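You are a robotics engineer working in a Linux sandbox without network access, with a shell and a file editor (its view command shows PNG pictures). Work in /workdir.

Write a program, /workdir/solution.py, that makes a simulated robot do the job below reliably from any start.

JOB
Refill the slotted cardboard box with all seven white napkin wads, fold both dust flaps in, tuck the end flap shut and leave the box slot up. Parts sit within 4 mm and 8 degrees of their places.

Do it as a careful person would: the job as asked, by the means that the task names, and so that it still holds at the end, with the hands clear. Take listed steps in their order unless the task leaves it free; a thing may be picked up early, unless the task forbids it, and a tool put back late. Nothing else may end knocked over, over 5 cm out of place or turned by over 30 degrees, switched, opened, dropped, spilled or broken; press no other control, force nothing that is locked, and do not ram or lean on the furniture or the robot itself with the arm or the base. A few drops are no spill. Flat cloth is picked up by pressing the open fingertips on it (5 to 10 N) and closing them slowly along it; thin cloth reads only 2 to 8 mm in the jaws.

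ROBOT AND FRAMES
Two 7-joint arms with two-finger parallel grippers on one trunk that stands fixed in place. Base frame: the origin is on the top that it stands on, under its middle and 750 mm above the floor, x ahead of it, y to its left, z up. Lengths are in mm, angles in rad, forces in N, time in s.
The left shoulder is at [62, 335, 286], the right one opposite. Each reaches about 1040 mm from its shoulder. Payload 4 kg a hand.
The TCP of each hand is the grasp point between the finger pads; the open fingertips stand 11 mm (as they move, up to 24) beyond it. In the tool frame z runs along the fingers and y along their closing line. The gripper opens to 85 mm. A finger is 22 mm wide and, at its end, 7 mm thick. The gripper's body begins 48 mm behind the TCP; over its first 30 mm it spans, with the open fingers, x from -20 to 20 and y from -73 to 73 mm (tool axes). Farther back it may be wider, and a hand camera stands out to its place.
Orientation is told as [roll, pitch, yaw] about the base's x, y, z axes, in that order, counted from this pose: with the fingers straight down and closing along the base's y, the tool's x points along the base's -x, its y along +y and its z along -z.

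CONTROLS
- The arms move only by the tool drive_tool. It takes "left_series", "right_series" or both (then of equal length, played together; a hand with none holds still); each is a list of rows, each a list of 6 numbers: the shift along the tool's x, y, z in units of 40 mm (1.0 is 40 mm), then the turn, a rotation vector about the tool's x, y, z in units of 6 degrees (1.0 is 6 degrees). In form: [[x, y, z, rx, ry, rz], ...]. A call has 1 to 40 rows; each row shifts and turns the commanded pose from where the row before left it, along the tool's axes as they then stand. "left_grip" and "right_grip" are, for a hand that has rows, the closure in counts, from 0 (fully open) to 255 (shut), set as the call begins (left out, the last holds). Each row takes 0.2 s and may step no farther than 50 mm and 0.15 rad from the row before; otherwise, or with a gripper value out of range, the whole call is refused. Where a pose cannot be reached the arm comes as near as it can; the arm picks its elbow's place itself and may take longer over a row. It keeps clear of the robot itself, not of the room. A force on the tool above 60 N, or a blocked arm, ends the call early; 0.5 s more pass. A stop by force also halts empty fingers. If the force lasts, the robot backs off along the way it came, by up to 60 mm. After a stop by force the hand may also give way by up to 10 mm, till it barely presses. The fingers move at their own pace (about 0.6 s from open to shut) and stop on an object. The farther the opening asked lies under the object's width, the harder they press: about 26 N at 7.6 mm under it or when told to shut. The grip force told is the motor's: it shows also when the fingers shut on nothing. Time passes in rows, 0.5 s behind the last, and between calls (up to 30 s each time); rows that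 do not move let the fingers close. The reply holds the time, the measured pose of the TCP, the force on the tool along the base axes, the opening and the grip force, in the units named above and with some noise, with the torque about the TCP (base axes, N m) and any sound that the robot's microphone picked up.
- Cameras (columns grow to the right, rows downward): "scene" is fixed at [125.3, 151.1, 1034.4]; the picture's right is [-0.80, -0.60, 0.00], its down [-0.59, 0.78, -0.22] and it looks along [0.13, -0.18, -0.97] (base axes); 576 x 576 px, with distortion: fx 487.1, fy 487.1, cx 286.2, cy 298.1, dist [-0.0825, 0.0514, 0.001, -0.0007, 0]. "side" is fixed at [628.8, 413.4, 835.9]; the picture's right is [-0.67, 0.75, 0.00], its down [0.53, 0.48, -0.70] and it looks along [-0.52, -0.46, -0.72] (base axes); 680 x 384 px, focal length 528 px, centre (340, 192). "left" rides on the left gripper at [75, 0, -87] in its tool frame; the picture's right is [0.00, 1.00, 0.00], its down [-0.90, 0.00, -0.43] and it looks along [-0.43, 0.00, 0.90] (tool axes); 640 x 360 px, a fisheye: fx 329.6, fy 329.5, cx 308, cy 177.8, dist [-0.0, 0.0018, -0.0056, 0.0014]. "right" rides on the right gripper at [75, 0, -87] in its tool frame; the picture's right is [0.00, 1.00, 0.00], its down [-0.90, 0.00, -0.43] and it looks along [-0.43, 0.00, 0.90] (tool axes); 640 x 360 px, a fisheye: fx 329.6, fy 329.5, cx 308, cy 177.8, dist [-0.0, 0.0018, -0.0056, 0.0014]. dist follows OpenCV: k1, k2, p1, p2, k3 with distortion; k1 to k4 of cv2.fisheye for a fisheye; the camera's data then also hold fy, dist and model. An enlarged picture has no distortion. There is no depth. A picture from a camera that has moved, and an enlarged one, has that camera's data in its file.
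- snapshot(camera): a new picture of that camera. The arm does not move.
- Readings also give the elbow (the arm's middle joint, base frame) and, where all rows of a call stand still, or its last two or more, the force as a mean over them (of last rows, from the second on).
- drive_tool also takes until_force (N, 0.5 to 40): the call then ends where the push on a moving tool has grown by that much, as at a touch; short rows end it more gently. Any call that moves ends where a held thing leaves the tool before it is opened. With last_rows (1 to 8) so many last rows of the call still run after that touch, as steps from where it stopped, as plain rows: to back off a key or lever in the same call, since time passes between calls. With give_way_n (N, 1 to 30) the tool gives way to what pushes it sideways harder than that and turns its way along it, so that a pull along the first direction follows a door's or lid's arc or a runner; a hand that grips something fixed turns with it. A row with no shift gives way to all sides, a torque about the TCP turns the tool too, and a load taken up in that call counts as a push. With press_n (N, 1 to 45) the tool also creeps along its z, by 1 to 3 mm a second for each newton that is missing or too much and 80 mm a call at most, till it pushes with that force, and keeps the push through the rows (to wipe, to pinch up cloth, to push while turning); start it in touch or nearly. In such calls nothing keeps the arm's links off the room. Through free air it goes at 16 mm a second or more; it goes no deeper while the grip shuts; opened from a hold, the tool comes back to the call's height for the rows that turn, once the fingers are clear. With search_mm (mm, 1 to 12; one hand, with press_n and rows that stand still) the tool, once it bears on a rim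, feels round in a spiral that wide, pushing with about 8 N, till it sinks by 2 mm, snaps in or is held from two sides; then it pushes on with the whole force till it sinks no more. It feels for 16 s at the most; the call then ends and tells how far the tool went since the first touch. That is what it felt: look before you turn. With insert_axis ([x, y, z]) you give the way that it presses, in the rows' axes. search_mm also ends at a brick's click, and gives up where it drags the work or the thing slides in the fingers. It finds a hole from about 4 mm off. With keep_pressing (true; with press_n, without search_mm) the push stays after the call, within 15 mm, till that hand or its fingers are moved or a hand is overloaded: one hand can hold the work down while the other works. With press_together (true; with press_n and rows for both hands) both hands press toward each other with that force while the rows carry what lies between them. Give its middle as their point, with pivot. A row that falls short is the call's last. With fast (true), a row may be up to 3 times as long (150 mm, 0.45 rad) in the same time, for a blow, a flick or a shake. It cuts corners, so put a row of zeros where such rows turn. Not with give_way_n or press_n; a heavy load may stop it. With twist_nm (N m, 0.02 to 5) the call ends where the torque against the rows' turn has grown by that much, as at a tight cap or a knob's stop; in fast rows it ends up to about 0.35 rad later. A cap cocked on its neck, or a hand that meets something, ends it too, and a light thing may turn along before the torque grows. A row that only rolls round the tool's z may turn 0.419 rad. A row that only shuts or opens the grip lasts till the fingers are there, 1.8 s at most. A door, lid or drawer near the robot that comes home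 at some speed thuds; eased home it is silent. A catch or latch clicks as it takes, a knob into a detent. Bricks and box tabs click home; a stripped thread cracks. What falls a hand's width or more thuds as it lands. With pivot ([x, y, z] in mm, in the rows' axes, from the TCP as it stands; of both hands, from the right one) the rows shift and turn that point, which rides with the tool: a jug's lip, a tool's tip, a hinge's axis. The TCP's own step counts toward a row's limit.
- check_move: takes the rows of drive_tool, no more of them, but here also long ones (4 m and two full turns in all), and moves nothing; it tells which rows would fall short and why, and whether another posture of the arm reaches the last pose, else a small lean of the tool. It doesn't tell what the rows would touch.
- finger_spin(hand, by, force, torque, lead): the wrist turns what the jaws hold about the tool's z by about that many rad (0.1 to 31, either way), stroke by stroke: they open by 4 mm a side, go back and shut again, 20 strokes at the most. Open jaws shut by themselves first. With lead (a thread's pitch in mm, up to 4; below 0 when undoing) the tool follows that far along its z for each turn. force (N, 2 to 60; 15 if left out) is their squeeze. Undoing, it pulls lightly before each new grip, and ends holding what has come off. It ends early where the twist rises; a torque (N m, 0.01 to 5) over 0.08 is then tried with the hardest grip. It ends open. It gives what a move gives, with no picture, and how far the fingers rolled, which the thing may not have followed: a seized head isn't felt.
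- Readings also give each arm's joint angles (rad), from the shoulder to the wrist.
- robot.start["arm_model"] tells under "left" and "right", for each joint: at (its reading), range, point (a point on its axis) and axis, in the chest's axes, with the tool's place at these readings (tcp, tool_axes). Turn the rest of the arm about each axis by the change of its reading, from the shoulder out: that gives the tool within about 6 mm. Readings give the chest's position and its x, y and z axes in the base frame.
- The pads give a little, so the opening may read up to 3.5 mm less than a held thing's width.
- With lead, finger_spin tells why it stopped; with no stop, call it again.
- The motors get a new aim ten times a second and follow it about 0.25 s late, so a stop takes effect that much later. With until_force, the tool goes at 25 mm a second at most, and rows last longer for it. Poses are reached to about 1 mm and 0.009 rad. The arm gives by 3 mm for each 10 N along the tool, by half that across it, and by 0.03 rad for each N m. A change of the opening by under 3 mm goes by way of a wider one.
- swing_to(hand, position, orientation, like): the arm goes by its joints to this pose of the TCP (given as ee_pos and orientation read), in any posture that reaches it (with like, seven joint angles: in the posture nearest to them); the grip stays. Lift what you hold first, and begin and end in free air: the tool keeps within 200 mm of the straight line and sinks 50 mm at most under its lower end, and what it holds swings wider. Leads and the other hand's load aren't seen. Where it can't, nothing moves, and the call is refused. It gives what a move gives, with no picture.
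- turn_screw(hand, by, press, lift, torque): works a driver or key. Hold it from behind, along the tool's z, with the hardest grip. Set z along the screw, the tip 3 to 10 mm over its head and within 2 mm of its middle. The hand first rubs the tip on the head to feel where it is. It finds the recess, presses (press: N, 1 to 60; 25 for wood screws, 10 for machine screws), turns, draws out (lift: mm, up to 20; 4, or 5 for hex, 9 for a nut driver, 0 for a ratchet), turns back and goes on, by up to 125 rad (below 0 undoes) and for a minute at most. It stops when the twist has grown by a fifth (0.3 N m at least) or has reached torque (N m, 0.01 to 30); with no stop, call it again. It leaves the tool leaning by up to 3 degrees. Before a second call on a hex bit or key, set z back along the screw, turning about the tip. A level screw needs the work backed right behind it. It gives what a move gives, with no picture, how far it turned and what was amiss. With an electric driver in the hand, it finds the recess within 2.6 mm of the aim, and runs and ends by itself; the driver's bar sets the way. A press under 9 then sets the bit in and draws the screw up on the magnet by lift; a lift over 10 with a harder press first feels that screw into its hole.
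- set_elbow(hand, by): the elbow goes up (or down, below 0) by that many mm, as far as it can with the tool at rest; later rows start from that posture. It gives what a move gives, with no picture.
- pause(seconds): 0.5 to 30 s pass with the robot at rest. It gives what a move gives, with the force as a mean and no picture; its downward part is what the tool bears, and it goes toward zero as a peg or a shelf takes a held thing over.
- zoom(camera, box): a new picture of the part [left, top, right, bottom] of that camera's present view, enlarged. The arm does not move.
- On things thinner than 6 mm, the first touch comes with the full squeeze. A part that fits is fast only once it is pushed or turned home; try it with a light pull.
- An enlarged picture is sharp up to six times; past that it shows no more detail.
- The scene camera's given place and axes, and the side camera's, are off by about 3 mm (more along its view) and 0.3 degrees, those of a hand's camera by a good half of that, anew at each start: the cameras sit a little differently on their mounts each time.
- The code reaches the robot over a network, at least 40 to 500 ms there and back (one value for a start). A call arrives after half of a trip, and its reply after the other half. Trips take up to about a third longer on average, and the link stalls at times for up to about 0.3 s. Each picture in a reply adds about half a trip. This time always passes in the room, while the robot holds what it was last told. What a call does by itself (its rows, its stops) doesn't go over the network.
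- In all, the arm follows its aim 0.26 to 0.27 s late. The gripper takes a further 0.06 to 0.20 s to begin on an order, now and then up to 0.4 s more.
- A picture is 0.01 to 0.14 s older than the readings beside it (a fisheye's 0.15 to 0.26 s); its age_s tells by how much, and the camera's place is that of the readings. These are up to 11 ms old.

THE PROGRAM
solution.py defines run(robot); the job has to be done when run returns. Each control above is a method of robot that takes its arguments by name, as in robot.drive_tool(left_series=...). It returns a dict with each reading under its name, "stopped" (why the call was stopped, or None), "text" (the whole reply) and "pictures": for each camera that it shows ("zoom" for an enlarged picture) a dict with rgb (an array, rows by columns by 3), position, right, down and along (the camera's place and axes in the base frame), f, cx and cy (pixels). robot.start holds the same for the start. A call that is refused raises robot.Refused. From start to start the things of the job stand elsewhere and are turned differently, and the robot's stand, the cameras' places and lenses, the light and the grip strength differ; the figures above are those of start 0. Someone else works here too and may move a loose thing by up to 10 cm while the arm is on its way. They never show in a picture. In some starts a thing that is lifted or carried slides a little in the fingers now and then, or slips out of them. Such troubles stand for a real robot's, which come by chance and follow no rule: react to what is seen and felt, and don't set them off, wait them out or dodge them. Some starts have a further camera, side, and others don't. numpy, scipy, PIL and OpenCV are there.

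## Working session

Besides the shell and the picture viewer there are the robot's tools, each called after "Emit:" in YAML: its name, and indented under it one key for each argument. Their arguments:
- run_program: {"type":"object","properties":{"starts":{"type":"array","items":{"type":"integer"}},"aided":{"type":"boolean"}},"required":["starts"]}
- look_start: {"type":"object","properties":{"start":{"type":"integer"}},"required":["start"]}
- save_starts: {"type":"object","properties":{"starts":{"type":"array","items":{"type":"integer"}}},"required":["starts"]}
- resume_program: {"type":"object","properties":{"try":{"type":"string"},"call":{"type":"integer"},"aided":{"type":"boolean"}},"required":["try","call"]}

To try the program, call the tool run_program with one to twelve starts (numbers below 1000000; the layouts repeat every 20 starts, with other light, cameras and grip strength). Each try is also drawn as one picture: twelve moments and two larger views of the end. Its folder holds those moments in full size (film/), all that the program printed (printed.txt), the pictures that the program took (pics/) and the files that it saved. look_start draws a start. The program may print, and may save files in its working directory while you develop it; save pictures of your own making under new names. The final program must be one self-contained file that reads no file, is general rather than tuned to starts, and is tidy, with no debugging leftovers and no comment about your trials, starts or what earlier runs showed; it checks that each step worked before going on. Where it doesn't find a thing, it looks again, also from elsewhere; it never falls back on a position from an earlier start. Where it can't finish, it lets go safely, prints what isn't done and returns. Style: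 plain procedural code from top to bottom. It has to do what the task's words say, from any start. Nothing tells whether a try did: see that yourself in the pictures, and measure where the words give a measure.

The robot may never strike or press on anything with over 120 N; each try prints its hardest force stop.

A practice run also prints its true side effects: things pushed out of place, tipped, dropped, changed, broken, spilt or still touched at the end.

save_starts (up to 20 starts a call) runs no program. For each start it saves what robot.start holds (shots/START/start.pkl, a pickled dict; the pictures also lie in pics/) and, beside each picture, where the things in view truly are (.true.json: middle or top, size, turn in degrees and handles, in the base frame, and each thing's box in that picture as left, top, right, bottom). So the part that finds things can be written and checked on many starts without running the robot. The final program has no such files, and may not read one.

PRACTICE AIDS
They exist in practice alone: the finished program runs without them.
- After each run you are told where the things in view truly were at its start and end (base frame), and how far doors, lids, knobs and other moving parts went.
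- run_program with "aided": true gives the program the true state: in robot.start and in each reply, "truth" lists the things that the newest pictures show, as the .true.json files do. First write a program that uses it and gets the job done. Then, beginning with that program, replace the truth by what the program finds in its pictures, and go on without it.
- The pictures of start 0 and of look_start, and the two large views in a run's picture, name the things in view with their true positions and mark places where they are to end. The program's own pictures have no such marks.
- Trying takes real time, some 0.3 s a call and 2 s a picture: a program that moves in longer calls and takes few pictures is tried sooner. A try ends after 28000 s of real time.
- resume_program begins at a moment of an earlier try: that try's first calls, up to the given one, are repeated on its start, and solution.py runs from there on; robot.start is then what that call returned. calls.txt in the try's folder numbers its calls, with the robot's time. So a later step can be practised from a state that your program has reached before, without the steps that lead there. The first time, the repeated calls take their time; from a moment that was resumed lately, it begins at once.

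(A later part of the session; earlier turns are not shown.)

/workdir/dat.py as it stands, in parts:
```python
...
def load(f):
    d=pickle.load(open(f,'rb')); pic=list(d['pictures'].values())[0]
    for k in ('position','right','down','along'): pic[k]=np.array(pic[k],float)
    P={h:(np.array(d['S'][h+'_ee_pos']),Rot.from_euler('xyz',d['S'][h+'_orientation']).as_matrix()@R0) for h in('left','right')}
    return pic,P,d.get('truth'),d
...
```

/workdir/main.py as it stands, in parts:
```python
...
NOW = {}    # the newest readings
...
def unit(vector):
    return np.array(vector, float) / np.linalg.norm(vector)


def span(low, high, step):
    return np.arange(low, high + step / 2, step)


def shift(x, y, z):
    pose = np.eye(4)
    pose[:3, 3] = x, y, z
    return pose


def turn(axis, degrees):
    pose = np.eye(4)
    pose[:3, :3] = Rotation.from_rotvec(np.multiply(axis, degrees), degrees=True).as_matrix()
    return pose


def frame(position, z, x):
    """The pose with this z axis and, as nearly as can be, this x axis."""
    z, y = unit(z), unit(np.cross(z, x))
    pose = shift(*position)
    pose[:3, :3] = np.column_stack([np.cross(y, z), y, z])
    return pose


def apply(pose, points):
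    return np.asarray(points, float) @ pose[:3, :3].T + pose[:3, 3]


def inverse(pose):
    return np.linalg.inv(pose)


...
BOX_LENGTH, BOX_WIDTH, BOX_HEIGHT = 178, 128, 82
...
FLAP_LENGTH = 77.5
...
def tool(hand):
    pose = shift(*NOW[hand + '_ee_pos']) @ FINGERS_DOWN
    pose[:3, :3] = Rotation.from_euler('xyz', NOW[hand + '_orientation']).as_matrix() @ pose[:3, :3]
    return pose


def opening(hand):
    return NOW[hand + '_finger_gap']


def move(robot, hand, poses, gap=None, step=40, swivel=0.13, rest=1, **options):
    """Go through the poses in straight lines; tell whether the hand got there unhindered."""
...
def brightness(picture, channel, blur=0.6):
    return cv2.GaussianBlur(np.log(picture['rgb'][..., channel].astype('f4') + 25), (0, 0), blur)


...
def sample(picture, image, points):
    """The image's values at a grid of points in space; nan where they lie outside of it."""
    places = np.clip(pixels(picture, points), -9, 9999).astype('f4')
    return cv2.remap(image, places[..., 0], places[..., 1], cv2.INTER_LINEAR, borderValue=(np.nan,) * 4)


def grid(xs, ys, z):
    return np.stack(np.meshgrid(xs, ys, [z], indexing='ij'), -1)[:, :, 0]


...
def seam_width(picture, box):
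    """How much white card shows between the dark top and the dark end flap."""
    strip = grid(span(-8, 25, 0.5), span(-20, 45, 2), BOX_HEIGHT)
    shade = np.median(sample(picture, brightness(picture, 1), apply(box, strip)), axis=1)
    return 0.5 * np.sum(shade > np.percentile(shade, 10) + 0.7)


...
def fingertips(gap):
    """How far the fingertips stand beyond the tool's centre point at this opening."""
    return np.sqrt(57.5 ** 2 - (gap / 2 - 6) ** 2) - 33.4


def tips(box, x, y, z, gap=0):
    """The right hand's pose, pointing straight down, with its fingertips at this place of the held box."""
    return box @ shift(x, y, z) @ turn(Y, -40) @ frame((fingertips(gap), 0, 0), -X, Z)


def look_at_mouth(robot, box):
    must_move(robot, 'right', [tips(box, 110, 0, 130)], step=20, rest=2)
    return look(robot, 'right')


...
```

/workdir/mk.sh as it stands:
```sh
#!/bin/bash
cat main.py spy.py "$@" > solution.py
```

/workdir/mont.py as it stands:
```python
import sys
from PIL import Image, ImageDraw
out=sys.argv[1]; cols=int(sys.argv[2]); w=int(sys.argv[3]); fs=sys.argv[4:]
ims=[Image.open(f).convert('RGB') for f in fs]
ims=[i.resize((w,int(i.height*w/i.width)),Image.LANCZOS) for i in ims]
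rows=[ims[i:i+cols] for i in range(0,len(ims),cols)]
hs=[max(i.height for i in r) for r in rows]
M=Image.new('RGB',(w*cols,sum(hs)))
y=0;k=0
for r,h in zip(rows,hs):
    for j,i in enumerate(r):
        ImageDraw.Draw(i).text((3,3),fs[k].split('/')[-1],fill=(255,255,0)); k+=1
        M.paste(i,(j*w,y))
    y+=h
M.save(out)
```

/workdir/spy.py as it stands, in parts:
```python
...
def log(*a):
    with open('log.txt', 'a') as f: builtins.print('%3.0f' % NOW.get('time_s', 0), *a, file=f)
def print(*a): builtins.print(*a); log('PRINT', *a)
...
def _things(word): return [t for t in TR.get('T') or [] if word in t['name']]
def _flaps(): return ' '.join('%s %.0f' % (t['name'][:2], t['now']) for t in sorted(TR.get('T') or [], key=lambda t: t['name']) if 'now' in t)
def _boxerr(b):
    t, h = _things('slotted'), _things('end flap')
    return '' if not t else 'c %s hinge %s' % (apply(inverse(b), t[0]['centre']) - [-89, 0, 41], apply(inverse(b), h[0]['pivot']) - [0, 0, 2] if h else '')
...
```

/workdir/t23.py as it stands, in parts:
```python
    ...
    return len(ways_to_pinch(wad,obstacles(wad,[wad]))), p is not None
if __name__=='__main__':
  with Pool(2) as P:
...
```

```bash
cd /workdir && cat e9.py | head -70; cut -c1-200 runs/005_start1/printed.txt | tail -30; ls runs | head -20
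```

```text
def run(robot):
    begin(robot)
    f=np.radians(22); G=20
    RR=frame_x(-A*np.cos(f)-N*np.sin(f),W)
    up=N*np.cos(f)-A*np.sin(f)
    def f2(an,back=0): return (M(an[0],0,an[1])-up*G/2-(ahead(G)+back)*RR[:,2],RR)
    def on(al,be,t,deep=0):
        al=np.radians(al); be=np.radians(be); r=77.5+t*np.sin(be)-deep
        return np.array([0,2])+r*np.array([np.sin(al),np.cos(al)])+t*np.cos(be)*np.array([-np.cos(al),np.sin(al)])
    def rep(tag,pic=False):
        r=robot.snapshot(camera='right'); T=r['truth']; F=np.array(S['right_ft_force'])
        g=lambda n:[t for t in T if t['name']==n][0]
        p,R=pose('right'); gap=S['right_finger_gap']; edge=p+up*gap/2+ahead(gap)*R[:,2]
        fold=np.array(g('tuck tab')['pivot']); hinge=np.array(g('box end flap')['pivot'])
        rad=fold-hinge; rad=unit(rad-W*(rad@W)); tan=np.cross(W,rad); tan*=-np.sign(tan@A)
        lo=edge-up*gap
        print(tag,'al',g('box end flap')['now'],'be',g('tuck tab')['now'],'edge t,r',np.round([(edge-fold)@tan,(edge-fold)@rad],1),'low',np.round((lo-fold)@tan,1),'F a,n',np.round([F@A,F@N],1),'gap',gap,'hinge',np.round([(hinge-MO)@A,(hinge-MO)@N],1),'len',np.round((fold-hinge)@rad,1))
    go(robot,'right',[f2(on(44,45,10),40)],grip=counts(G),rest=2)
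    go(robot,'right',[f2(on(44,45,10),6)],step=6,rest=2); rep('pre')
    D=9
    go(robot,'right',[f2(on(*x)) for x in [(44,45,10,0),(43,20,10,0),(41,0,10,0),(34,-10,10,D/3),(26,-20,10,D*2/3),(18,-20,10,D)]],step=2,rest=2); rep('18')
    for al,be,t,d in [(14,-20,10,D),(11,-20,9.5,D),(9,-20,9,D),(7.5,-20,8.5,D)]:
        go(robot,'right',[f2(on(al,be,t,d))],step=2,rest=2); rep(str((al,be,t,d)))
    a,n=on(7.5,-20,8.5)
    go(robot,'right',[f2((a,n+2)),f2((a,n+9))],step=2,rest=2); rep('up')
    for d in (4,9):
        go(robot,'right',[f2((a-d,n+9))],step=2,rest=2); rep('push')
    go(robot,'right',[f2((a,n+9),40)],step=8)
    rep('end')
r t=24.3 [332.2  75.6 284.4] err [-0.5  0.4 -1.4] 0.004 F [-0.6, -0.3, 0.0] gap 0.0 21.6   
r t=26.6 [322.1  60.8 220.9] err [ 0.1 -0.2 -0.4] 0.004 F [-0.3, 0.0, 0.5] gap 0.0 22.2   
r t=29.4 [295.2  79.7 220.5] err [-0.4 -1.1 -0.8] 0.004 F [0.3, 0.4, 0.5] gap 0.0 22.1   
   TRUTH ([284.0, 167.0, 105.0], 53.0, 50) {'box e': 75.0, 'front': 64.5, 'rear ': 86.2, 'tuck ': 45.0}
r t=31.8 [283.3  94.6 216.7] err [-1.   0.5 -0. ] 0.004 F [0.1, -0.1, 0.9] gap 0.0 21.6   
   TRUTH ([284.0, 167.0, 105.0], 53.0, 50) {'box e': 75.0, 'front': 23.3, 'rear ': 86.2, 'tuck ': 45.0}
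r t=33.7 [281.4 102.  207.9] err [-0.8 -1.  -1.9] 0.004 F [0.5, 0.2, -0.4] gap 0.0 21.9   heard: thud
   TRUTH ([284.0, 167.0, 105.0], 53.0, 50) {'box e': 75.0, 'front': -0.5, 'rear ': 86.1, 'tuck ': 45.0}
r t=35.5 [284.1 104.8 204.8] err [-0.4 -1.2 -0.4] 0.004 F [-0.5, -0.6, 0.0] gap 0.0 21.6   
   TRUTH ([284.0, 167.0, 105.0], 53.0, 50) {'box e': 75.0, 'front': -14.1, 'rear ': 86.0, 'tuck ': 44.9}
r t=37.3 [288.4 106.8 200.8] err [-0.  -1.1  0.2] 0.004 F [0.0, 0.0, 1.1] gap 0.0 22.0   
   TRUTH ([284.0, 167.0, 105.0], 53.0, 50) {'box e': 75.0, 'front': -30.0, 'rear ': 85.9, 'tuck ': 44.9}
r t=40.9 [256.4 132.6 286.8] err [-0.3  0.4  1. ] 0.004 F [-0.6, -1.0, -0.2] gap 0.0 22.0   heard: thud
   TRUTH ([284.0, 167.0, 105.0], 53.0, 50) {'box e': 75.0, 'front': 34.6, 'rear ': 85.8, 'tuck ': 44.9}
r t=43.6 [181.4 191.4 285.5] err [ 0.7  2.2 -0.3] 0.004 F [-0.9, -0.1, 0.7] gap 0.0 21.3   
r t=46.0 [169.7 174.9 220.8] err [-0.3 -0.1 -0.5] 0.004 F [0.2, -0.2, -0.4] gap 0.0 21.7   
r t=48.8 [197.  156.2 223.1] err [0.6 1.  1.8] 0.004 F [0.0, 0.3, 0.2] gap 0.0 21.4   
   TRUTH ([284.0, 167.0, 105.0], 53.0, 50) {'box e': 73.9, 'front': 35.1, 'rear ': 67.9, 'tuck ': 44.9}
r t=51.1 [213.1 149.4 216.3] err [ 0.8  1.3 -0.4] 0.004 F [0.2, 0.1, -0.1] gap 0.0 21.7   
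   TRUTH ([284.0, 167.0, 105.0], 53.0, 50) {'box e': 64.5, 'front': 35.1, 'rear ': 23.7, 'tuck ': 44.9}
r t=53.1 [221.2 148.5 209.6] err [-0.2 -0.1 -0.2] 0.004 F [0.4, 0.6, -0.7] gap 0.0 21.8   
   TRUTH ([284.0, 167.0, 105.0], 53.0, 50) {'box e': 64.5, 'front': 35.0, 'rear ': 2.2, 'tuck ': 44.9}
r t=54.9 [223.5 152.6 205.4] err [-0.2  1.   0.2] 0.004 F [-0.4, -0.7, 0.6] gap 0.0 21.7   heard: thud
   TRUTH ([284.0, 167.0, 105.0], 53.0, 50) {'box e': 64.5, 'front': 35.0, 'rear ': -16.8, 'tuck ': 44.9}
r t=56.6 [223.7 156.  201.1] err [-0.7  0.1  0.5] 0.004 F [0.2, -0.3, 0.2] gap 0.0 22.0   
   TRUTH ([284.0, 167.0, 105.0], 53.0, 50) {'box e': 64.4, 'front': 34.9, 'rear ': -33.8, 'tuck ': 44.9}
r t=60.2 [256.8 133.9 286.9] err [0.1 1.7 1.1] 0.004 F [0.6, -0.2, 0.6] gap 0.0 21.7   heard: thud
   TRUTH ([284.0, 167.0, 105.0], 53.0, 50) {'box e': 64.4, 'front': 34.8, 'rear ': 34.6, 'tuck ': 44.9}
   TRUTH ([284.0, 167.0, 105.0], 53.0, 50) {'box e': 64.4, 'front': 34.7, 'rear ': 34.7, 'tuck ': 44.9}
   TRUTH ([284.0, 167.0, 105.0], 53.0, 50) {'box e': 64.4, 'front': 34.7, 'rear ': 34.7, 'tuck ': 44.9}
002_start1
003_start1
004_start1
005_start1
006_start1
007_start1
008_start1
009_start1
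010_start1
011_start1
012_start0
012_start3
012_start9
013_start0
013_start3
013_start9
014_start0
015_start0
016_start0
016_start3
```

```bash
cd /workdir && cat > x15.py <<'EOF'
def _finger(box, point, tilt=22, back=0):
    return box @ shift(*point) @ turn(Y, -tilt) @ frame((fingertips(20) + back, 0, -10), -X, Y)
def _on(a, t, r): return apply(shift(0, 0, 2) @ turn(Y, a), (-t, 0, FLAP_LENGTH + r))
def _ang(robot):
    robot.snapshot(camera='right')
    return _things('end flap')[0]['now'], _things('tuck')[0]['now']
def experiment(robot):
    NOW.update(robot.start)
    p0 = apply(shift(0, 0, 2) @ turn(Y, 44) @ shift(0, 0, FLAP_LENGTH) @ turn(Y, 45), (-10, 0, 0))
    box = tool('right') @ inverse(_finger(np.eye(4), p0, 22, 6))
    move(robot, 'right', [_finger(box, p0, 22, 20)], step=6)
    for tilt, off in [(48, 0), (48, 2), (48, 4), (48, 6), (48, -2), (48, -4), (48, -6), (40, 0), (40, -3), (40, 3), (22, 0)]:
        a, b = _ang(robot)
        move(robot, 'right', [_finger(box, _on(a, 7 + off, 22), tilt)], step=6, rest=2)
        move(robot, 'right', [_finger(box, _on(a, t + off, r), tilt) for t, r in ((7, 14), (7, 10), (9, 0))], step=2, rest=2)
        tip = apply(inverse(box @ shift(0, 0, 2) @ turn(Y, a)), (tool('right') @ inverse(_finger(np.eye(4), (0, 0, 0), tilt)))[:3, 3]) - [0, 0, FLAP_LENGTH]
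        log('tilt', tilt, 'off', off, 'before', a, b, 'pressed', *_ang(robot), 'tip', tip, NOW['right_ft_force'], np.array(NOW['right_joint angles']))
        move(robot, 'right', [_finger(box, _on(a, t + off, r), tilt) for t, r in ((7, 10), (7, 22))], step=4, rest=2)
    log(*_ang(robot))
EOF
./mk.sh x15.py
```

```text
(no output)
```

Emit:
resume_program:
  try: "runs/049_start108"
  call: 189
  aided: true

```text
start 108: the program ran to its end; ended at 445 s after 57 calls; force stops 0; side effects: napkin box is still touched; picture: runs/053_start108/film.png
truly, at the start (base frame, mm): slotted cardboard box middle [180.0, 80.0, 41.0], turned 88.0 degrees; white napkin wad middle [401.0, -240.0, 61.0], turned 80.0 degrees; white napkin wad middle [360.0, -233.0, 61.0], turned 80.0 degrees; white napkin wad middle [318.0, -226.0, 61.0], turned 80.0 degrees; white napkin wad middle [277.0, -219.0, 61.0], turned 80.0 degrees; white napkin wad middle [235.0, -212.0, 61.0], turned 80.0 degrees; white napkin wad middle [194.0, -205.0, 61.0], turned 80.0 degrees; white napkin wad middle [153.0, -198.0, 61.0], turned 80.0 degrees; front dust flap middle [243.0, -28.0, 39.0], turned to 111.0 degrees (shut 0.0, open 120.0)
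truly, at the end (base frame, mm): slotted cardboard box middle [279.0, 229.0, 105.0], turned 54.0 degrees; white napkin wad middle [261.0, 219.0, 73.0], turned -126.0 degrees; white napkin wad middle [266.0, 224.0, 78.0], turned -126.0 degrees; white napkin wad middle [277.0, 223.0, 84.0], turned -126.0 degrees; white napkin wad middle [285.0, 225.0, 89.0], turned -126.0 degrees; white napkin wad middle [286.0, 233.0, 95.0], turned -126.0 degrees; white napkin wad middle [291.0, 238.0, 100.0], turned -126.0 degrees; white napkin wad middle [294.0, 243.0, 106.0], turned -126.0 degrees; tuck tab middle [252.0, 191.0, 220.0], turned to 43.2 degrees (shut 0.0, open 80.0); box end flap middle [237.0, 172.0, 185.0], turned to 23.9 degrees (shut 0.0, open 90.0); rear dust flap middle [209.0, 207.0, 174.0], turned to 8.3 degrees (shut 0.0, open 120.0); front dust flap middle [279.0, 155.0, 173.0], turned to 8.3 degrees (shut 0.0, open 120.0); artificial rose bunch middle [-156.0, 195.0, 129.0], turned 90.0 degrees
truly, parts that move: front dust flap turns from 0 (shut) to 120 (open) degrees: 111 at the start, 8.3 to 111 on the way, 8.3 at the end; tuck tab turns from 0 (shut) to 80 (open) degrees: 44.9 at the start, 4.7 to 45.6 on the way, 43.2 at the end; box end flap turns from 0 (shut) to 90 (open) degrees: 44.7 at the start, 23.9 to 44.7 on the way, 23.9 at the end; rear dust flap turns from 0 (shut) to 120 (open) degrees: 16.6 at the start, 8.3 to 16.6 on the way, 8.3 at the end
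```

```bash
cd /workdir && cat runs/053_start108/log.txt | cut -c1-200
```

```text
370 tilt 48 off 0 before 44.7 44.9 pressed 43.5 11.4 tip [-10.2   0.4   2.1] [0.3, 0.7, 0.5] [ 0.8  0.8 -1.   1.1 -2.5 -1.6  0.9]
377 tilt 48 off 2 before 43.9 43.1 pressed 43.9 4.7 tip [-10.6   1.1   0.3] [0.8, 0.5, 0.3] [ 0.8  0.8 -1.   1.1 -2.5 -1.6  0.9]
384 tilt 48 off 4 before 43.0 43.3 pressed 43.0 43.5 tip [-14.1  -0.8   0.4] [0.8, -0.2, -1.1] [ 0.8  0.9 -1.   1.  -2.5 -1.6  0.9]
391 tilt 48 off 6 before 43.4 45.6 pressed 44.1 42.9 tip [-13.9   0.6  -0.9] [-0.4, 1.0, -1.2] [ 0.8  0.9 -1.   1.1 -2.5 -1.6  0.9]
398 tilt 48 off -2 before 44.1 43.0 pressed 43.8 10.4 tip [-8.  -0.3  1.5] [1.3, 0.6, 0.5] [ 0.8  0.8 -1.   1.1 -2.5 -1.6  0.8]
406 tilt 48 off -4 before 43.3 43.0 pressed 42.1 9.8 tip [-4.9 -0.7 -0.2] [-0.3, 0.6, 1.3] [ 0.8  0.9 -1.   1.1 -2.5 -1.6  0.9]
413 tilt 48 off -6 before 41.8 42.9 pressed 36.7 42.6 tip [-3.9 -0.2  1. ] [0.2, 0.3, 0.4] [ 0.8  0.8 -1.   1.1 -2.5 -1.6  0.9]
420 tilt 40 off 0 before 36.9 42.7 pressed 29.9 42.3 tip [-8.  -1.2  0.1] [0.2, 0.2, 0.1] [ 0.8  0.8 -1.   1.2 -2.5 -1.5  0.8]
427 tilt 40 off -3 before 30.3 42.8 pressed 24.7 41.9 tip [-6.6 -0.5 -0.1] [-1.0, 0.1, 0.6] [ 0.8  0.8 -1.   1.2 -2.5 -1.5  0.8]
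435 tilt 40 off 3 before 25.0 42.8 pressed 26.9 4.9 tip [-10.8  -1.1   0.2] [1.3, -0.1, -0.3] [ 0.8  0.8 -1.   1.2 -2.5 -1.5  0.8]
443 tilt 22 off 0 before 24.5 43.2 pressed 24.8 12.8 tip [-9.1 -0.7  0.3] [0.0, 1.6, 0.6] [ 0.7  0.6 -1.   1.6 -2.3 -1.   0.6]
445 23.9 43.2
445 END bo 24 fr 8 re 8 tu 43
```

```bash
cd /workdir && cat > /tmp/h.py <<'EOF'
import sys, json, glob, cv2; sys.path.insert(0,'/workdir')
from main import *
np.set_printoptions(precision=1, suppress=True, linewidth=250)
def pic(f):
    d=json.load(open(f[:-4]+'.json')); d={k:(np.array(v) if isinstance(v,list) and k!='dist' else v) for k,v in d.items()}
    d['rgb']=cv2.imread(f)[...,::-1]; return d
def hand(p):
    y=unit(p['right']); z=unit(0.9*p['along']-0.43*p['down']); x=np.cross(y,z)
    T=frame((0,0,0),z,x); T[:3,3]=p['position']-T[:3,:3]@[75,0,-87]; return T
if __name__=='__main__':
  for f in sys.argv[1:]:
    p=pic(f); box=hand(p)@inverse(tips(np.eye(4),110,0,130))
    angles, tip = span(0, 85, 1), grid([0], span(-45, 45, 5), FLAP_LENGTH)[0]
    ts = [apply(box @ shift(0, 0, 2) @ turn(Y, angle), tip) for angle in angles]
    shade = np.median(sample(p, brightness(p, 1), ts), axis=1)
    print(f, 'angle', angles[2 + np.argmax(shade[:-4] - shade[4:])], 'seam', seam_width(p,box))
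    strip = grid(span(-20, 30, 1), span(-20, 45, 2), BOX_HEIGHT)
    print(np.exp(np.median(sample(p, brightness(p, 1), apply(box, strip)), axis=1)).astype(int)-25)
EOF
python3 /tmp/h.py runs/049_start108/pics/{220,230,242,254}_right.png runs/049_start114/pics/{224,235,248,260}_right.png runs/049_start115/pics/223_right.png
```

```text
runs/049_start108/pics/220_right.png angle 47.0 seam 24.0
[  9   9   9   9   9   9   9   9   9   9   9   9   9   8   8   9   9   8   8   8  15  40  73  82  70  79  88  88  83  79  80  89  92  94  97  98 101 101 103 107 103  98  93  92  94  91  89  92  94 100 103]
runs/049_start108/pics/230_right.png angle 11.0 seam 22.0
[  8   8   8   8   8   8   8   8   8   8   7   7   7   6   6   5   5  20  82 174 223 232 230 229 228 227 227 227 226 225 223 221 219 222 213 159 115 103  92  40  17  15  17  18  19  19  19  20  21  21  21]
runs/049_start108/pics/242_right.png angle 7.0 seam 21.0
[  6   6   6   6   5   5   5   4   4   9  38 105 179 211 212 210 210 210 209 209 209 208 208 207 205 203 203 202 188 140  97  95  86  37  13  11  12  13  14  14  14  15  15  16  16  16  16  16  16  19  31]
runs/049_start108/pics/254_right.png angle 7.0 seam 21.5
[  8   8   8   7   7   7   7   6   5   4  10  45 141 218 234 232 231 231 231 230 230 230 229 229 228 228 228 230 226 186 137 110 106  65  27  15  15  16  17  17  17  18  18  18  18  19  19  18  18  18  25]
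runs/049_start114/pics/224_right.png angle 45.0 seam 28.5
[ 13  13  13  13  13  13  13  13  13  13  14  14  14  13  13  19  40  74  98  99  96  96  97 100 102  95  87  96 107 109 101  94 106 122 126 111 101 107 113 110 107 107 110 108 112 126 132 134 135 137 138]
runs/049_start114/pics/235_right.png angle 2.0 seam 10.5
[ 16  16  16  16  16  16  17  16  16  20  40  86 146 185 197 201 193 169 150 149 142 115  65  29  19  19  19  20  20  20  20  20  20  20  20  19  19  19  19  19  19  23  24  26  41  58  48  38  34  26  25]
runs/049_start114/pics/248_right.png angle 2.0 seam 10.5
[ 16  16  16  16  16  16  16  16  16  20  42  88 143 179 190 193 190 172 150 148 150 130  77  34  19  17  18  18  18  18  19  19  19  19  19  19  20  19  19  20  20  22  24  24  38  52  58  50  50  35  25]
runs/049_start114/pics/260_right.png angle 2.0 seam 11.5
[ 15  15  15  15  15  15  15  15  15  15  15  20  43  90 133 157 171 175 157 147 140 148 153 108  50  21  16  17  17  17  18  18  18  19  19  18  19  18  19  19  20  20  19  22  22  35  51  62  58  52  35]
runs/049_start115/pics/223_right.png angle 3.0 seam 7.0
[ 10  10  10  11  10  10  10  10  11  10  10  10  10  10  10  10   9   9  23  72 120 123 108 113 115  85  43  16  12  13  13  14  14  14  14  14  14  14  14  14  14  14  14  14  15  16  20  33  46  36  36]
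```

```bash
cd /workdir && python3 - <<'EOF'
import cv2,numpy as np,glob
fs=['runs/049_start114/pics/224_right.png','runs/049_start114/pics/235_right.png','runs/049_start115/pics/223_right.png','runs/049_start108/pics/230_right.png']
ims=[cv2.resize(cv2.imread(f)[50:160,210:410],None,fx=4,fy=4,interpolation=cv2.INTER_CUBIC) for f in fs]
cv2.imwrite('v/m.png',np.vstack([np.hstack(ims[:2]),np.hstack(ims[2:])]))
EOF
for s in 109 110 111 112 113 116 117; do python3 /tmp/h.py $(ls runs/049_start$s/pics/*_right.png | tail -1); done
```

```text
runs/049_start109/pics/223_right.png angle 4.0 seam 7.0
[ 14  14  14  14  14  14  14  14  14  14  14  14  14  14  14  14  14  13  12  19  45  87 118 124 129 141 125  78  33  16  16  16  16  17  17  18  18  17  17  18  17  17  18  17  18  18  20  20  31  47  52]
runs/049_start110/pics/229_right.png angle 5.0 seam 6.5
[  8   8   8   8   8   8   8   8   8   8   8   8   8   8   8   8   8   8   8   7   8  21  61 105 115 102 106 102  63  21  10   9  10  10  10  10  11  11  11  11  11  11  11  11  11  11  10  11  12  14  25]
runs/049_start111/pics/226_right.png angle 2.0 seam 7.5
[ 15  15  15  15  15  15  15  14  14  14  14  14  14  13  14  25  64 117 144 136 131 137 113  67  31  17  17  18  18  18  18  19  18  19  19  19  19  19  19  20  20  20  21  22  26  41  51  49  50  32  23]
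runs/049_start112/pics/231_right.png angle 2.0 seam 7.0
[ 12  12  12  12  12  12  12  12  12  12  12  12  12  12  12  11  10  16  57 125 147 121 121 130  93  32  13  12  13  13  13  14  14  14  15  15  15  15  15  15  16  16  16  16  16  17  20  29  36  19  20]
runs/049_start113/pics/230_right.png angle 2.0 seam 6.5
[ 17  17  17  17  17  17  17  17  17  17  17  17  16  15  16  35  91 140 137 139 156 149  82  30  18  19  20  21  21  21  21  21  21  21  22  22  22  22  22  22  22  22  23  24  37  46  49  50  49  30  26]
runs/049_start116/pics/293_right.png angle 2.0 seam 9.0
[ 13  13  13  13  13  13  13  13  13  13  13  13  12  13  22  52  95 150 175 166 143 133 129 112  66  29  16  15  15  15  16  16  16  16  16  16  16  16  16  16  16  15  16  17  20  32  45  53  42  31  22]
runs/049_start117/pics/230_right.png angle 7.0 seam 6.0
[ 7  7  7  7  7  7  7  7  7  7  7  7  7  7  7  7  7  7  7  7  7  7  7  7  6  6 17 55 85 87 88 96 70 28  9  8  9 10 10 10 10 10 10 10 10 10 10 10 10 11 12]
```

View /workdir/v/m.png

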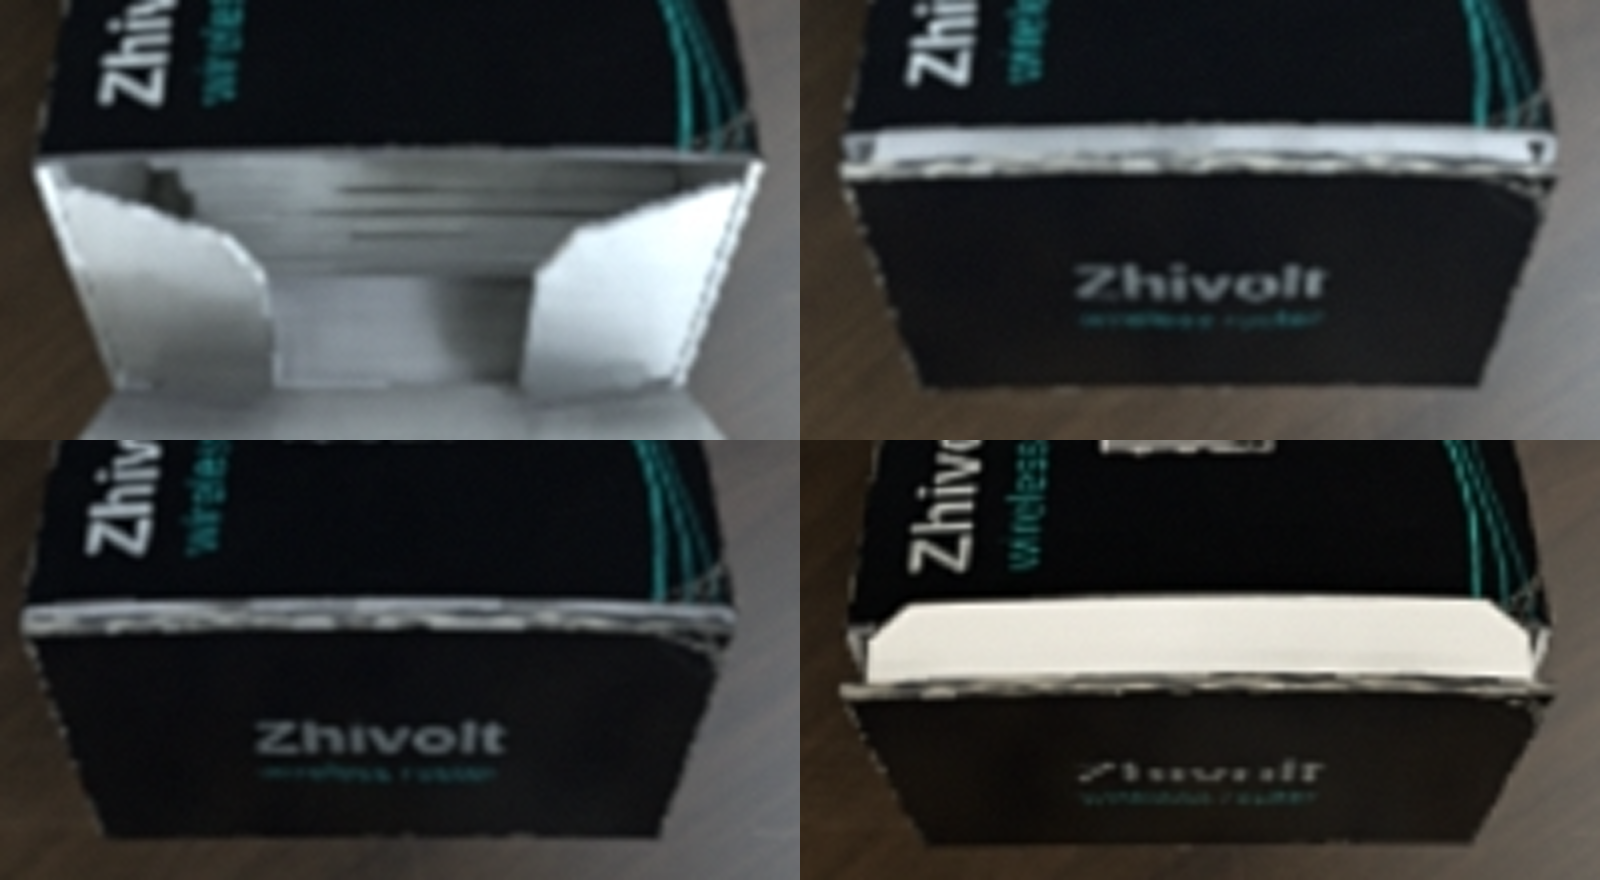

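```bash
cd /workdir && grep -h "push_tab_in\|seam_width" runs/046_start*/log.txt runs/043_start*/log.txt runs/047*/log.txt | cut -c1-150; echo; cat runs/046_start62/log.txt | cut -c1-200 | tail -12; cat runs/047_start62/log.txt | cut -c1-250 | head -20; ls runs/047_start62/pics | tail -5
```

```text
390 #187 seam_width 7.0 bo -0 fr 2 re 2 tu 3
407 #198 seam_width 7.5 bo -0 fr 2 re 2 tu 3
463 #197 seam_width 7.0 bo -0 fr 2 re 2 tu 3
405 #193 seam_width 7.0 bo -0 fr 2 re 2 tu 3
374 #187 seam_width 11.0 bo 1 fr 2 re 2 tu 2
403 #198 seam_width 9.5 bo -0 fr 2 re 2 tu 3
392 #189 seam_width 7.0 bo -0 fr 2 re 2 tu 3
380 #187 seam_width 7.0 bo -0 fr 2 re 2 tu 3
467 #225 push_tab_in r [258. 194. 214.] F [-0.8 -0.2 -0.2] gap 19.6  stopped in row 4 (right hand): the held thing left the tool; the commanded pose i
476 #229 seam_width 7.0 bo -0 fr 2 re 2 tu 3
398 #191 seam_width 6.5 bo -0 fr 2 re 2 tu 3
392 #191 seam_width 7.0 bo -0 fr 2 re 2 tu 3
898 #446 seam_width 7.5 bo -0 fr 2 re 2 tu 3
1059 #495 seam_width 6.5 bo -0 fr 2 re 2 tu 3
395 #40 seam_width 7.0 bo -0 fr 2 re 2 tu 3

 15 #13 calibrate_camera [-1.3  0.5 -1.3]
 22 #18 grip_box c [-0.2  1.3  0. ] hinge [0.9 1.1 0. ]
 28 #20 track_box moved [ 2.4 -0.5  1.4] [-0.5 -1.8  0.2] c [ 1.   1.8 -0. ] hinge [1.3 2.  0.8] gap 48.2 39.8 bo 62 fr 111 re 111 tu 45
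 57 #37 survey standing 7 fallen [] true []
350 #178 end_flap_angle 44.0 bo 43 fr 16 re 16 tu 45
374 #187 seam_width 11.0 bo 1 fr 2 re 2 tu 2
379 #190 track_box moved [-0.2  2.4 -2. ] [1.  0.3 0.1] c [0.4 0.7 0.6] hinge [1.8 0.4 2.6] gap 47.3 39.9 bo 1 fr 2 re 2 tu 2
403 #198 seam_width 9.5 bo -0 fr 2 re 2 tu 3
427 PRINT The box is filled, shut and lies slot up.
427 END bo -0 fr 2 re 2 tu 3 1.2 2.2 3.2 4.2 5.2 6.1 7.1
350 c [0.8 2.6 0.2] hinge [0.9 2.4 0.5]
362 [22.1  0.  68.7] F [0.4 0.6 2.6] tip [28.6  1.2 51.9] [21.2  1.2 70.5] bo 23 fr 8 re 8 tu -22 c [-0.4  1.8 -1.5] hinge [-0.6  2.3 -2.5]
365 [11.9  0.  69.2] F [0.5 0.3 1.2] tip [20.1  1.3 49.6] [12.6  1.4 68.1] bo 21 fr 7 re 7 tu -38 c [-0.4  1.8 -1.5] hinge [ 0.5  1.6 -0.6]
368 [ 4.2  0.  70.2] F [3.1 1.9 1.1] tip [12.4  0.1 51.4] [ 4.7 -0.  69.9] bo 14 fr 5 re 5 tu -33 c [-0.9  1.2 -0.9] hinge [-0.7  0.9 -2.3]
371 [ 1.   0.  70.6] F [3.8 2.5 1.2] tip [ 9.  -0.3 51.9] [ 1.4 -0.3 70.5] bo 10 fr 4 re 4 tu -29 c [-1.7  1.2 -1.5] hinge [-1.2  0.3 -1.7]
371 #16 experiment r [257. 193. 217.] F [ 0.5 -1.1  0.9] gap 19.3  stopped in row 6 (right hand): the held thing left the tool; the commanded pose is now the measured one 
375 [ 1.   0.  79.6] F [-0.2  0.1  0.4] tip [ 8.5 -0.4 61. ] [ 1.  -0.4 79.5] bo 4 fr 3 re 3 tu -0 c [ 0.3  1.8 -0.9] hinge [0.9 2.4 0.5]
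377 [-1.   0.  79.6] F [-0.1 -0.4  1.9] tip [ 6.6  0.6 61.5] [-0.9  0.5 80. ] bo 4 fr 3 re 3 tu -0 c [-0.4  1.8 -1.5] hinge [ 1.   2.2 -1.2]
380 [-3.   0.  79.6] F [ 0.3 -0.4  1.4] tip [ 4.5 -0.3 61.4] [-2.9 -0.2 80. ] bo 3 fr 2 re 2 tu 1 c [-0.4  1.8 -1.5] hinge [-0.3  1.6 -1.2]
382 [-4.5  0.  79.6] F [ 2.  -0.4  1.8] tip [ 2.7  0.1 60.6] [-4.8  0.1 79.2] bo 1 fr 2 re 2 tu 2 c [-0.4  1.8 -1.5] hinge [-0.2  1.5 -3. ]
384 [-6.   0.  79.6] F [2.5 0.2 1.4] tip [ 1.5 -0.1 60.7] [-6.1 -0.1 79.2] bo -0 fr 2 re 2 tu 3 c [-0.4  1.8 -1.5] hinge [ 0.5  1.5 -2.3]
386 [-7.   0.  79.6] F [ 1.9 -0.6  2.4] tip [ 0.9 -0.  60.9] [-6.6  0.1 79.4] bo -0 fr 2 re 2 tu 3 c [-1.2  1.8 -2.1] hinge [-1.1  1.7 -1.9]
388 [-8.   0.  79.6] F [ 4.6 -0.1  1.2] tip [ 0.4 -0.3 61. ] [-7.  -0.4 79.5] bo -0 fr 2 re 2 tu 3 c [-1.2  1.8 -2.1] hinge [-1.1  1.7 -1.9]
395 #40 seam_width 7.0 bo -0 fr 2 re 2 tu 3
395 END bo -0 fr 2 re 2 tu 3
250_left.png
253_left.json
253_left.png
257_right.json
257_right.png
```

```bash
cd /workdir && cat > /tmp/i.py <<'EOF'
import sys; sys.path.insert(0,'/tmp')
from h import *
def edges(f):
    p=pic(f); box=hand(p)@inverse(tips(np.eye(4),110,0,130))
    xs=span(-60, 30, 0.25); strip = grid(xs, span(-10, 10, 1), BOX_HEIGHT)
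    s=np.exp(np.median(sample(p, brightness(p, 1), apply(box, strip)), axis=1))
    g=s[4:]-s[:-4]; x=xs[2:-2]
    a=x[np.argmin(np.where(x<-25,g,0))]; b=x[np.argmax(np.where((x>-20)&(x<12),g*(s[:-4]<np.percentile(s,20)+45),0))]; c=x[np.argmin(np.where(x>-10,g,0))]
    return a,b,b-a,c-a
for d in sorted(glob.glob('runs/049_start*')+glob.glob('runs/046_start*')):
    fs=sorted(glob.glob(d+'/pics/*_right.png'))
    n={'049_start114':4,'049_start108':4,'046_start62':3}.get(d[5:],2)
    print(d[5:], *[np.array(edges(f)) for f in fs[-n:]])
EOF
python3 /tmp/i.py; ls runs/049_start114/film; python3 - <<'EOF'
import cv2,numpy as np
ims=[cv2.imread('/workdir/runs/049_start%d/film.png'%s)[740:860,250:370] if s==115 else cv2.imread('/workdir/runs/049_start%d/film.png'%s)[740:860,250:370] for s in (114,115)]
EOF
```

```text
046_start58 [-43.8  -1.8  42.   44.2] [-44.   -2.2  41.8  48. ]
046_start59 [-43.8  -1.5  42.2  50.2] [-40.2   0.2  40.5  47.5]
046_start60 [-43.8  -1.5  42.2  66. ] [-42.5  -1.   41.5  47.8]
046_start61 [-42.5  -0.8  41.8  44.2] [-40.8   0.2  41.   47.2]
046_start62 [-43.8  -1.5  42.2  50.2] [-43.8  -3.8  40.   50.2] [-48.5  -7.   41.5  50.5]
046_start63 [-42.5  -0.2  42.2  50. ] [-42.5  -0.8  41.8  48. ]
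046_start64 [-45.   -3.2  41.8  60. ] [-46.2  -3.5  42.8  49.2]
046_start65 [-38.   3.  41.  48.] [-38.    2.8  40.8  47.2]
046_start66 [-42.5  -0.5  42.   44.5] [-42.5  -0.8  41.8  47.8]
046_start67 [-43.8  -1.8  42.   44.8] [-42.5  -1.   41.5  47.8]
049_start108 [-40.2   2.   42.2  55.2] [-38.  -2.  36.  53.] [-45.   -9.2  35.8  54. ] [-43.8  -8.5  35.2  52.8]
049_start109 [-40.2   0.5  40.8  43.2] [-40.2   0.2  40.5  46.8]
049_start110 [-39.2   2.   41.2  64. ] [-39.2   2.   41.2  46.8]
049_start111 [-42.5  -1.5  41.   65. ] [-46.   -3.8  42.2  49. ]
049_start112 [-45.   -3.2  41.8  50.2] [-43.8  -1.8  42.   47.8]
049_start113 [-42.5  -0.5  42.   44.5] [-47.5  -4.2  43.2  49.5]
049_start114 [-46.   -3.2  42.8  56. ] [-49.5  -9.   40.5  51.5] [-50.   -9.2  40.8  52. ] [-48.5  -7.2  41.2  51.5]
049_start115 [-42.5  -0.8  41.8  65. ] [-42.5  -1.   41.5  48. ]
049_start116 [-41.8  -0.8  41.   43.8] [-45.   -4.8  40.2  48. ]
049_start117 [-40.2   1.   41.2  43.2] [-33.5   6.8  40.2  46. ]
00_0s.png
01_25s.png
02_57s.png
03_88s.png
04_117s.png
05_152s.png
06_185s.png
07_230s.png
08_295s.png
09_371s.png
10_464s.png
11_559s.png
```

```bash
cd /workdir && cat > x16.py <<'EOF'
G = 12
def _finger(box, point, tilt=22, back=0, g=G):
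    return box @ shift(*point) @ turn(Y, -tilt) @ frame((fingertips(g) + back, 0, -g / 2), -X, Y)
def _on(a, t, r): return apply(shift(0, 0, 2) @ turn(Y, a), (-t, 0, FLAP_LENGTH + r))
def _state(robot, box, tag, tilt):
    robot.zoom(camera='right', box=[200, 120, 420, 260])
    tip = apply(inverse(box), (tool('right') @ inverse(_finger(np.eye(4), (0, 0, 0), tilt)))[:3, 3])
    log(tag, 'tip', tip, _flaps(), _boxerr(box), 'F', box[:3, :3].T @ NOW['right_ft_force'], 'gap', opening('right'))
def experiment(robot):
    NOW.update(robot.start)
    p0 = apply(shift(0, 0, 2) @ turn(Y, 44) @ shift(0, 0, FLAP_LENGTH) @ turn(Y, 45), (-10, 0, 0))
    box = tool('right') @ inverse(_finger(np.eye(4), p0, 22, 6, 20))
    move(robot, 'right', [_finger(box, p0, 22, 20, 20)], step=6)
    a = 44.5
    move(robot, 'right', [_finger(box, _on(a, 6, 25), 48)], gap=G, step=6, rest=3)
    for row in [(a, 6, 10, 48), (a, 8, -2, 48), (34, 8, -3, 36), (26, 7, -3.5, 26), (18, 6, -3.5, 22), (11, 5, -3.5, 22), (7.9, 4.6, -3.5, 22)]:
        move(robot, 'right', [_finger(box, _on(*row[:3]), row[3])], step=2, rest=1)
        _state(robot, box, str(row), row[3])
    for p in [(5.5, 0, 80), (5.5, 0, 84.5), (0, 0, 84.5), (-3, 0, 84.5), (-5, 0, 84.5), (20, 0, 95)]:
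        move(robot, 'right', [_finger(box, p)], step=2, rest=1)
        _state(robot, box, str(p), 22)
    move(robot, 'right', [_finger(box, p, 22, 60)], step=10)
    seam_width(look_at_mouth(robot, box), box)
EOF
./mk.sh x16.py
```

```text
(no output)
```

Emit:
resume_program:
  try: "runs/049_start108"
  call: 189
  aided: true

```text
start 108: the program ran to its end; ended at 396 s after 31 calls; force stops 0; side effects: napkin box is still touched; picture: runs/054_start108/film.png
truly, at the start (base frame, mm): slotted cardboard box middle [180.0, 80.0, 41.0], turned 88.0 degrees; white napkin wad middle [401.0, -240.0, 61.0], turned 80.0 degrees; white napkin wad middle [360.0, -233.0, 61.0], turned 80.0 degrees; white napkin wad middle [318.0, -226.0, 61.0], turned 80.0 degrees; white napkin wad middle [277.0, -219.0, 61.0], turned 80.0 degrees; white napkin wad middle [235.0, -212.0, 61.0], turned 80.0 degrees; white napkin wad middle [194.0, -205.0, 61.0], turned 80.0 degrees; white napkin wad middle [153.0, -198.0, 61.0], turned 80.0 degrees; front dust flap middle [243.0, -28.0, 39.0], turned to 111.0 degrees (shut 0.0, open 120.0)
truly, at the end (base frame, mm): slotted cardboard box middle [279.0, 229.0, 106.0], turned 53.0 degrees; white napkin wad middle [261.0, 220.0, 73.0], turned -127.0 degrees; white napkin wad middle [265.0, 224.0, 79.0], turned -127.0 degrees; white napkin wad middle [277.0, 223.0, 84.0], turned -127.0 degrees; white napkin wad middle [285.0, 225.0, 90.0], turned -127.0 degrees; white napkin wad middle [286.0, 233.0, 95.0], turned -127.0 degrees; white napkin wad middle [290.0, 238.0, 100.0], turned -127.0 degrees; white napkin wad middle [294.0, 244.0, 106.0], turned -127.0 degrees; tuck tab middle [263.0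, 207.0, 206.0], turned to 45.8 degrees (shut 0.0, open 80.0); box end flap middle [243.0, 180.0, 179.0], turned to 6.8 degrees (shut 0.0, open 90.0); front dust flap middle [279.0, 156.0, 173.0], turned to 3.5 degrees (shut 0.0, open 120.0); rear dust flap middle [209.0, 209.0, 173.0], turned to 3.5 degrees (shut 0.0, open 120.0); artificial rose bunch middle [-156.0, 195.0, 129.0], turned 90.0 degrees
truly, parts that move: front dust flap turns from 0 (shut) to 120 (open) degrees: 111 at the start, 2.2 to 111 on the way, 3.5 at the end; tuck tab turns from 0 (shut) to 80 (open) degrees: 44.9 at the start, -4.7 to 57.2 on the way, 45.8 at the end; box end flap turns from 0 (shut) to 90 (open) degrees: 44.7 at the start, 1.9 to 44.7 on the way, 6.8 at the end; rear dust flap turns from 0 (shut) to 120 (open) degrees: 16.6 at the start, 2.2 to 16.6 on the way, 3.5 at the end
```

```bash
cd /workdir && cat runs/054_start108/log.txt | cut -c1-200; python3 mont.py v/m.png 5 320 runs/054_start108/pics/*zoom.png
```

```text
369 (44.5, 6, 10, 48) tip [56.9 -0.1 69.6] bo 45 fr 17 re 17 tu 45 c [-1.4  0.4 -0. ] hinge [-0.7  1.4  0.4] F [0.1 0.2 0.2] gap 11.9
371 (44.5, 8, -2, 48) tip [47.6  0.8 60.3] bo 45 fr 17 re 17 tu -5 c [-1.4  0.4 -0. ] hinge [-1.3  1.2 -1.9] F [ 1.3 -0.6  0.8] gap 11.9
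373 (34, 8, -3, 36) tip [34.9  0.6 68.8] bo 33 fr 12 re 12 tu 0 c [-1.4  0.4 -0. ] hinge [-1.3  1.2 -1.9] F [1.  0.7 0.9] gap 11.9
375 (26, 7, -3.5, 26) tip [26.5 -0.2 72.1] bo 27 fr 9 re 9 tu -0 c [-2.2  0.4 -0.7] hinge [-1.3  1.2 -1.9] F [0.8 0.2 0.9] gap 11.9
376 (18, 6, -3.5, 22) tip [17.6 -0.4 73.4] bo 20 fr 7 re 7 tu -3 c [-2.2  0.4 -0.7] hinge [-1.3  1.2 -1.9] F [0.1 0.3 2.2] gap 12.7
378 (11, 5, -3.5, 22) tip [10.  -0.4 76.3] bo 12 fr 5 re 5 tu 6 c [-2.2  0.4 -0.7] hinge [-1.3  1.2 -1.9] F [-0.1  0.2  1.7] gap 12.4
380 (7.9, 4.6, -3.5, 22) tip [ 6.6 -0.3 76.7] bo 10 fr 4 re 4 tu 8 c [-3.   0.4 -1.3] hinge [-2.6  0.6 -1.9] F [6.6 0.5 2.1] gap 12.5
380 #17 experiment r [249. 193. 224.] F [-1.4 -4.1  6.2] gap 12.5   
381 (5.5, 0, 80) tip [ 6.2 -0.8 77.7] bo 10 fr 4 re 4 tu 9 c [-2.7 -0.2 -0. ] hinge [-3.5  0.8 -0.9] F [7.4 1.4 0.8] gap 12.5
381 #19 experiment r [252. 196. 226.] F [-3.6 -8.2  5.7] gap 13.4   
383 (5.5, 0, 84.5) tip [ 5.4 -0.6 82.5] bo 10 fr 4 re 4 tu 10 c [-2.5  0.8  2.8] hinge [-1.8  0.4  3.4] F [10.   2.1 -3. ] gap 13.4
384 (0, 0, 84.5) tip [-1.9  1.1 87.4] bo 2 fr 2 re 2 tu 57 c [-1.6  0.6  1.7] hinge [-0.8  1.6  2.2] F [ 2.1 -0.6 -2.2] gap 12.1
385 (-3, 0, 84.5) tip [-2.3 -0.2 85.3] bo 2 fr 2 re 2 tu 57 c [-1.9 -0.2  0.6] hinge [-1.2  0.8  1.1] F [4.8 0.6 0.3] gap 12.1
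387 (-5, 0, 84.5) tip [-3.2  0.5 84. ] bo 2 fr 2 re 2 tu 56 c [-3.1  0.6  0.4] hinge [-2.7  0.8 -0.2] F [6.8 0.6 1. ] gap 12.1
390 (20, 0, 95) tip [17.   0.5 94.7] bo 6 fr 3 re 3 tu 46 c [-0.7  0.4  0.6] hinge [0.1 1.4 1.1] F [-0.5  0.3 -0. ] gap 12.1
396 #31 seam_width 20.0 bo 7 fr 4 re 4 tu 46
396 END bo 7 fr 4 re 4 tu 46
```

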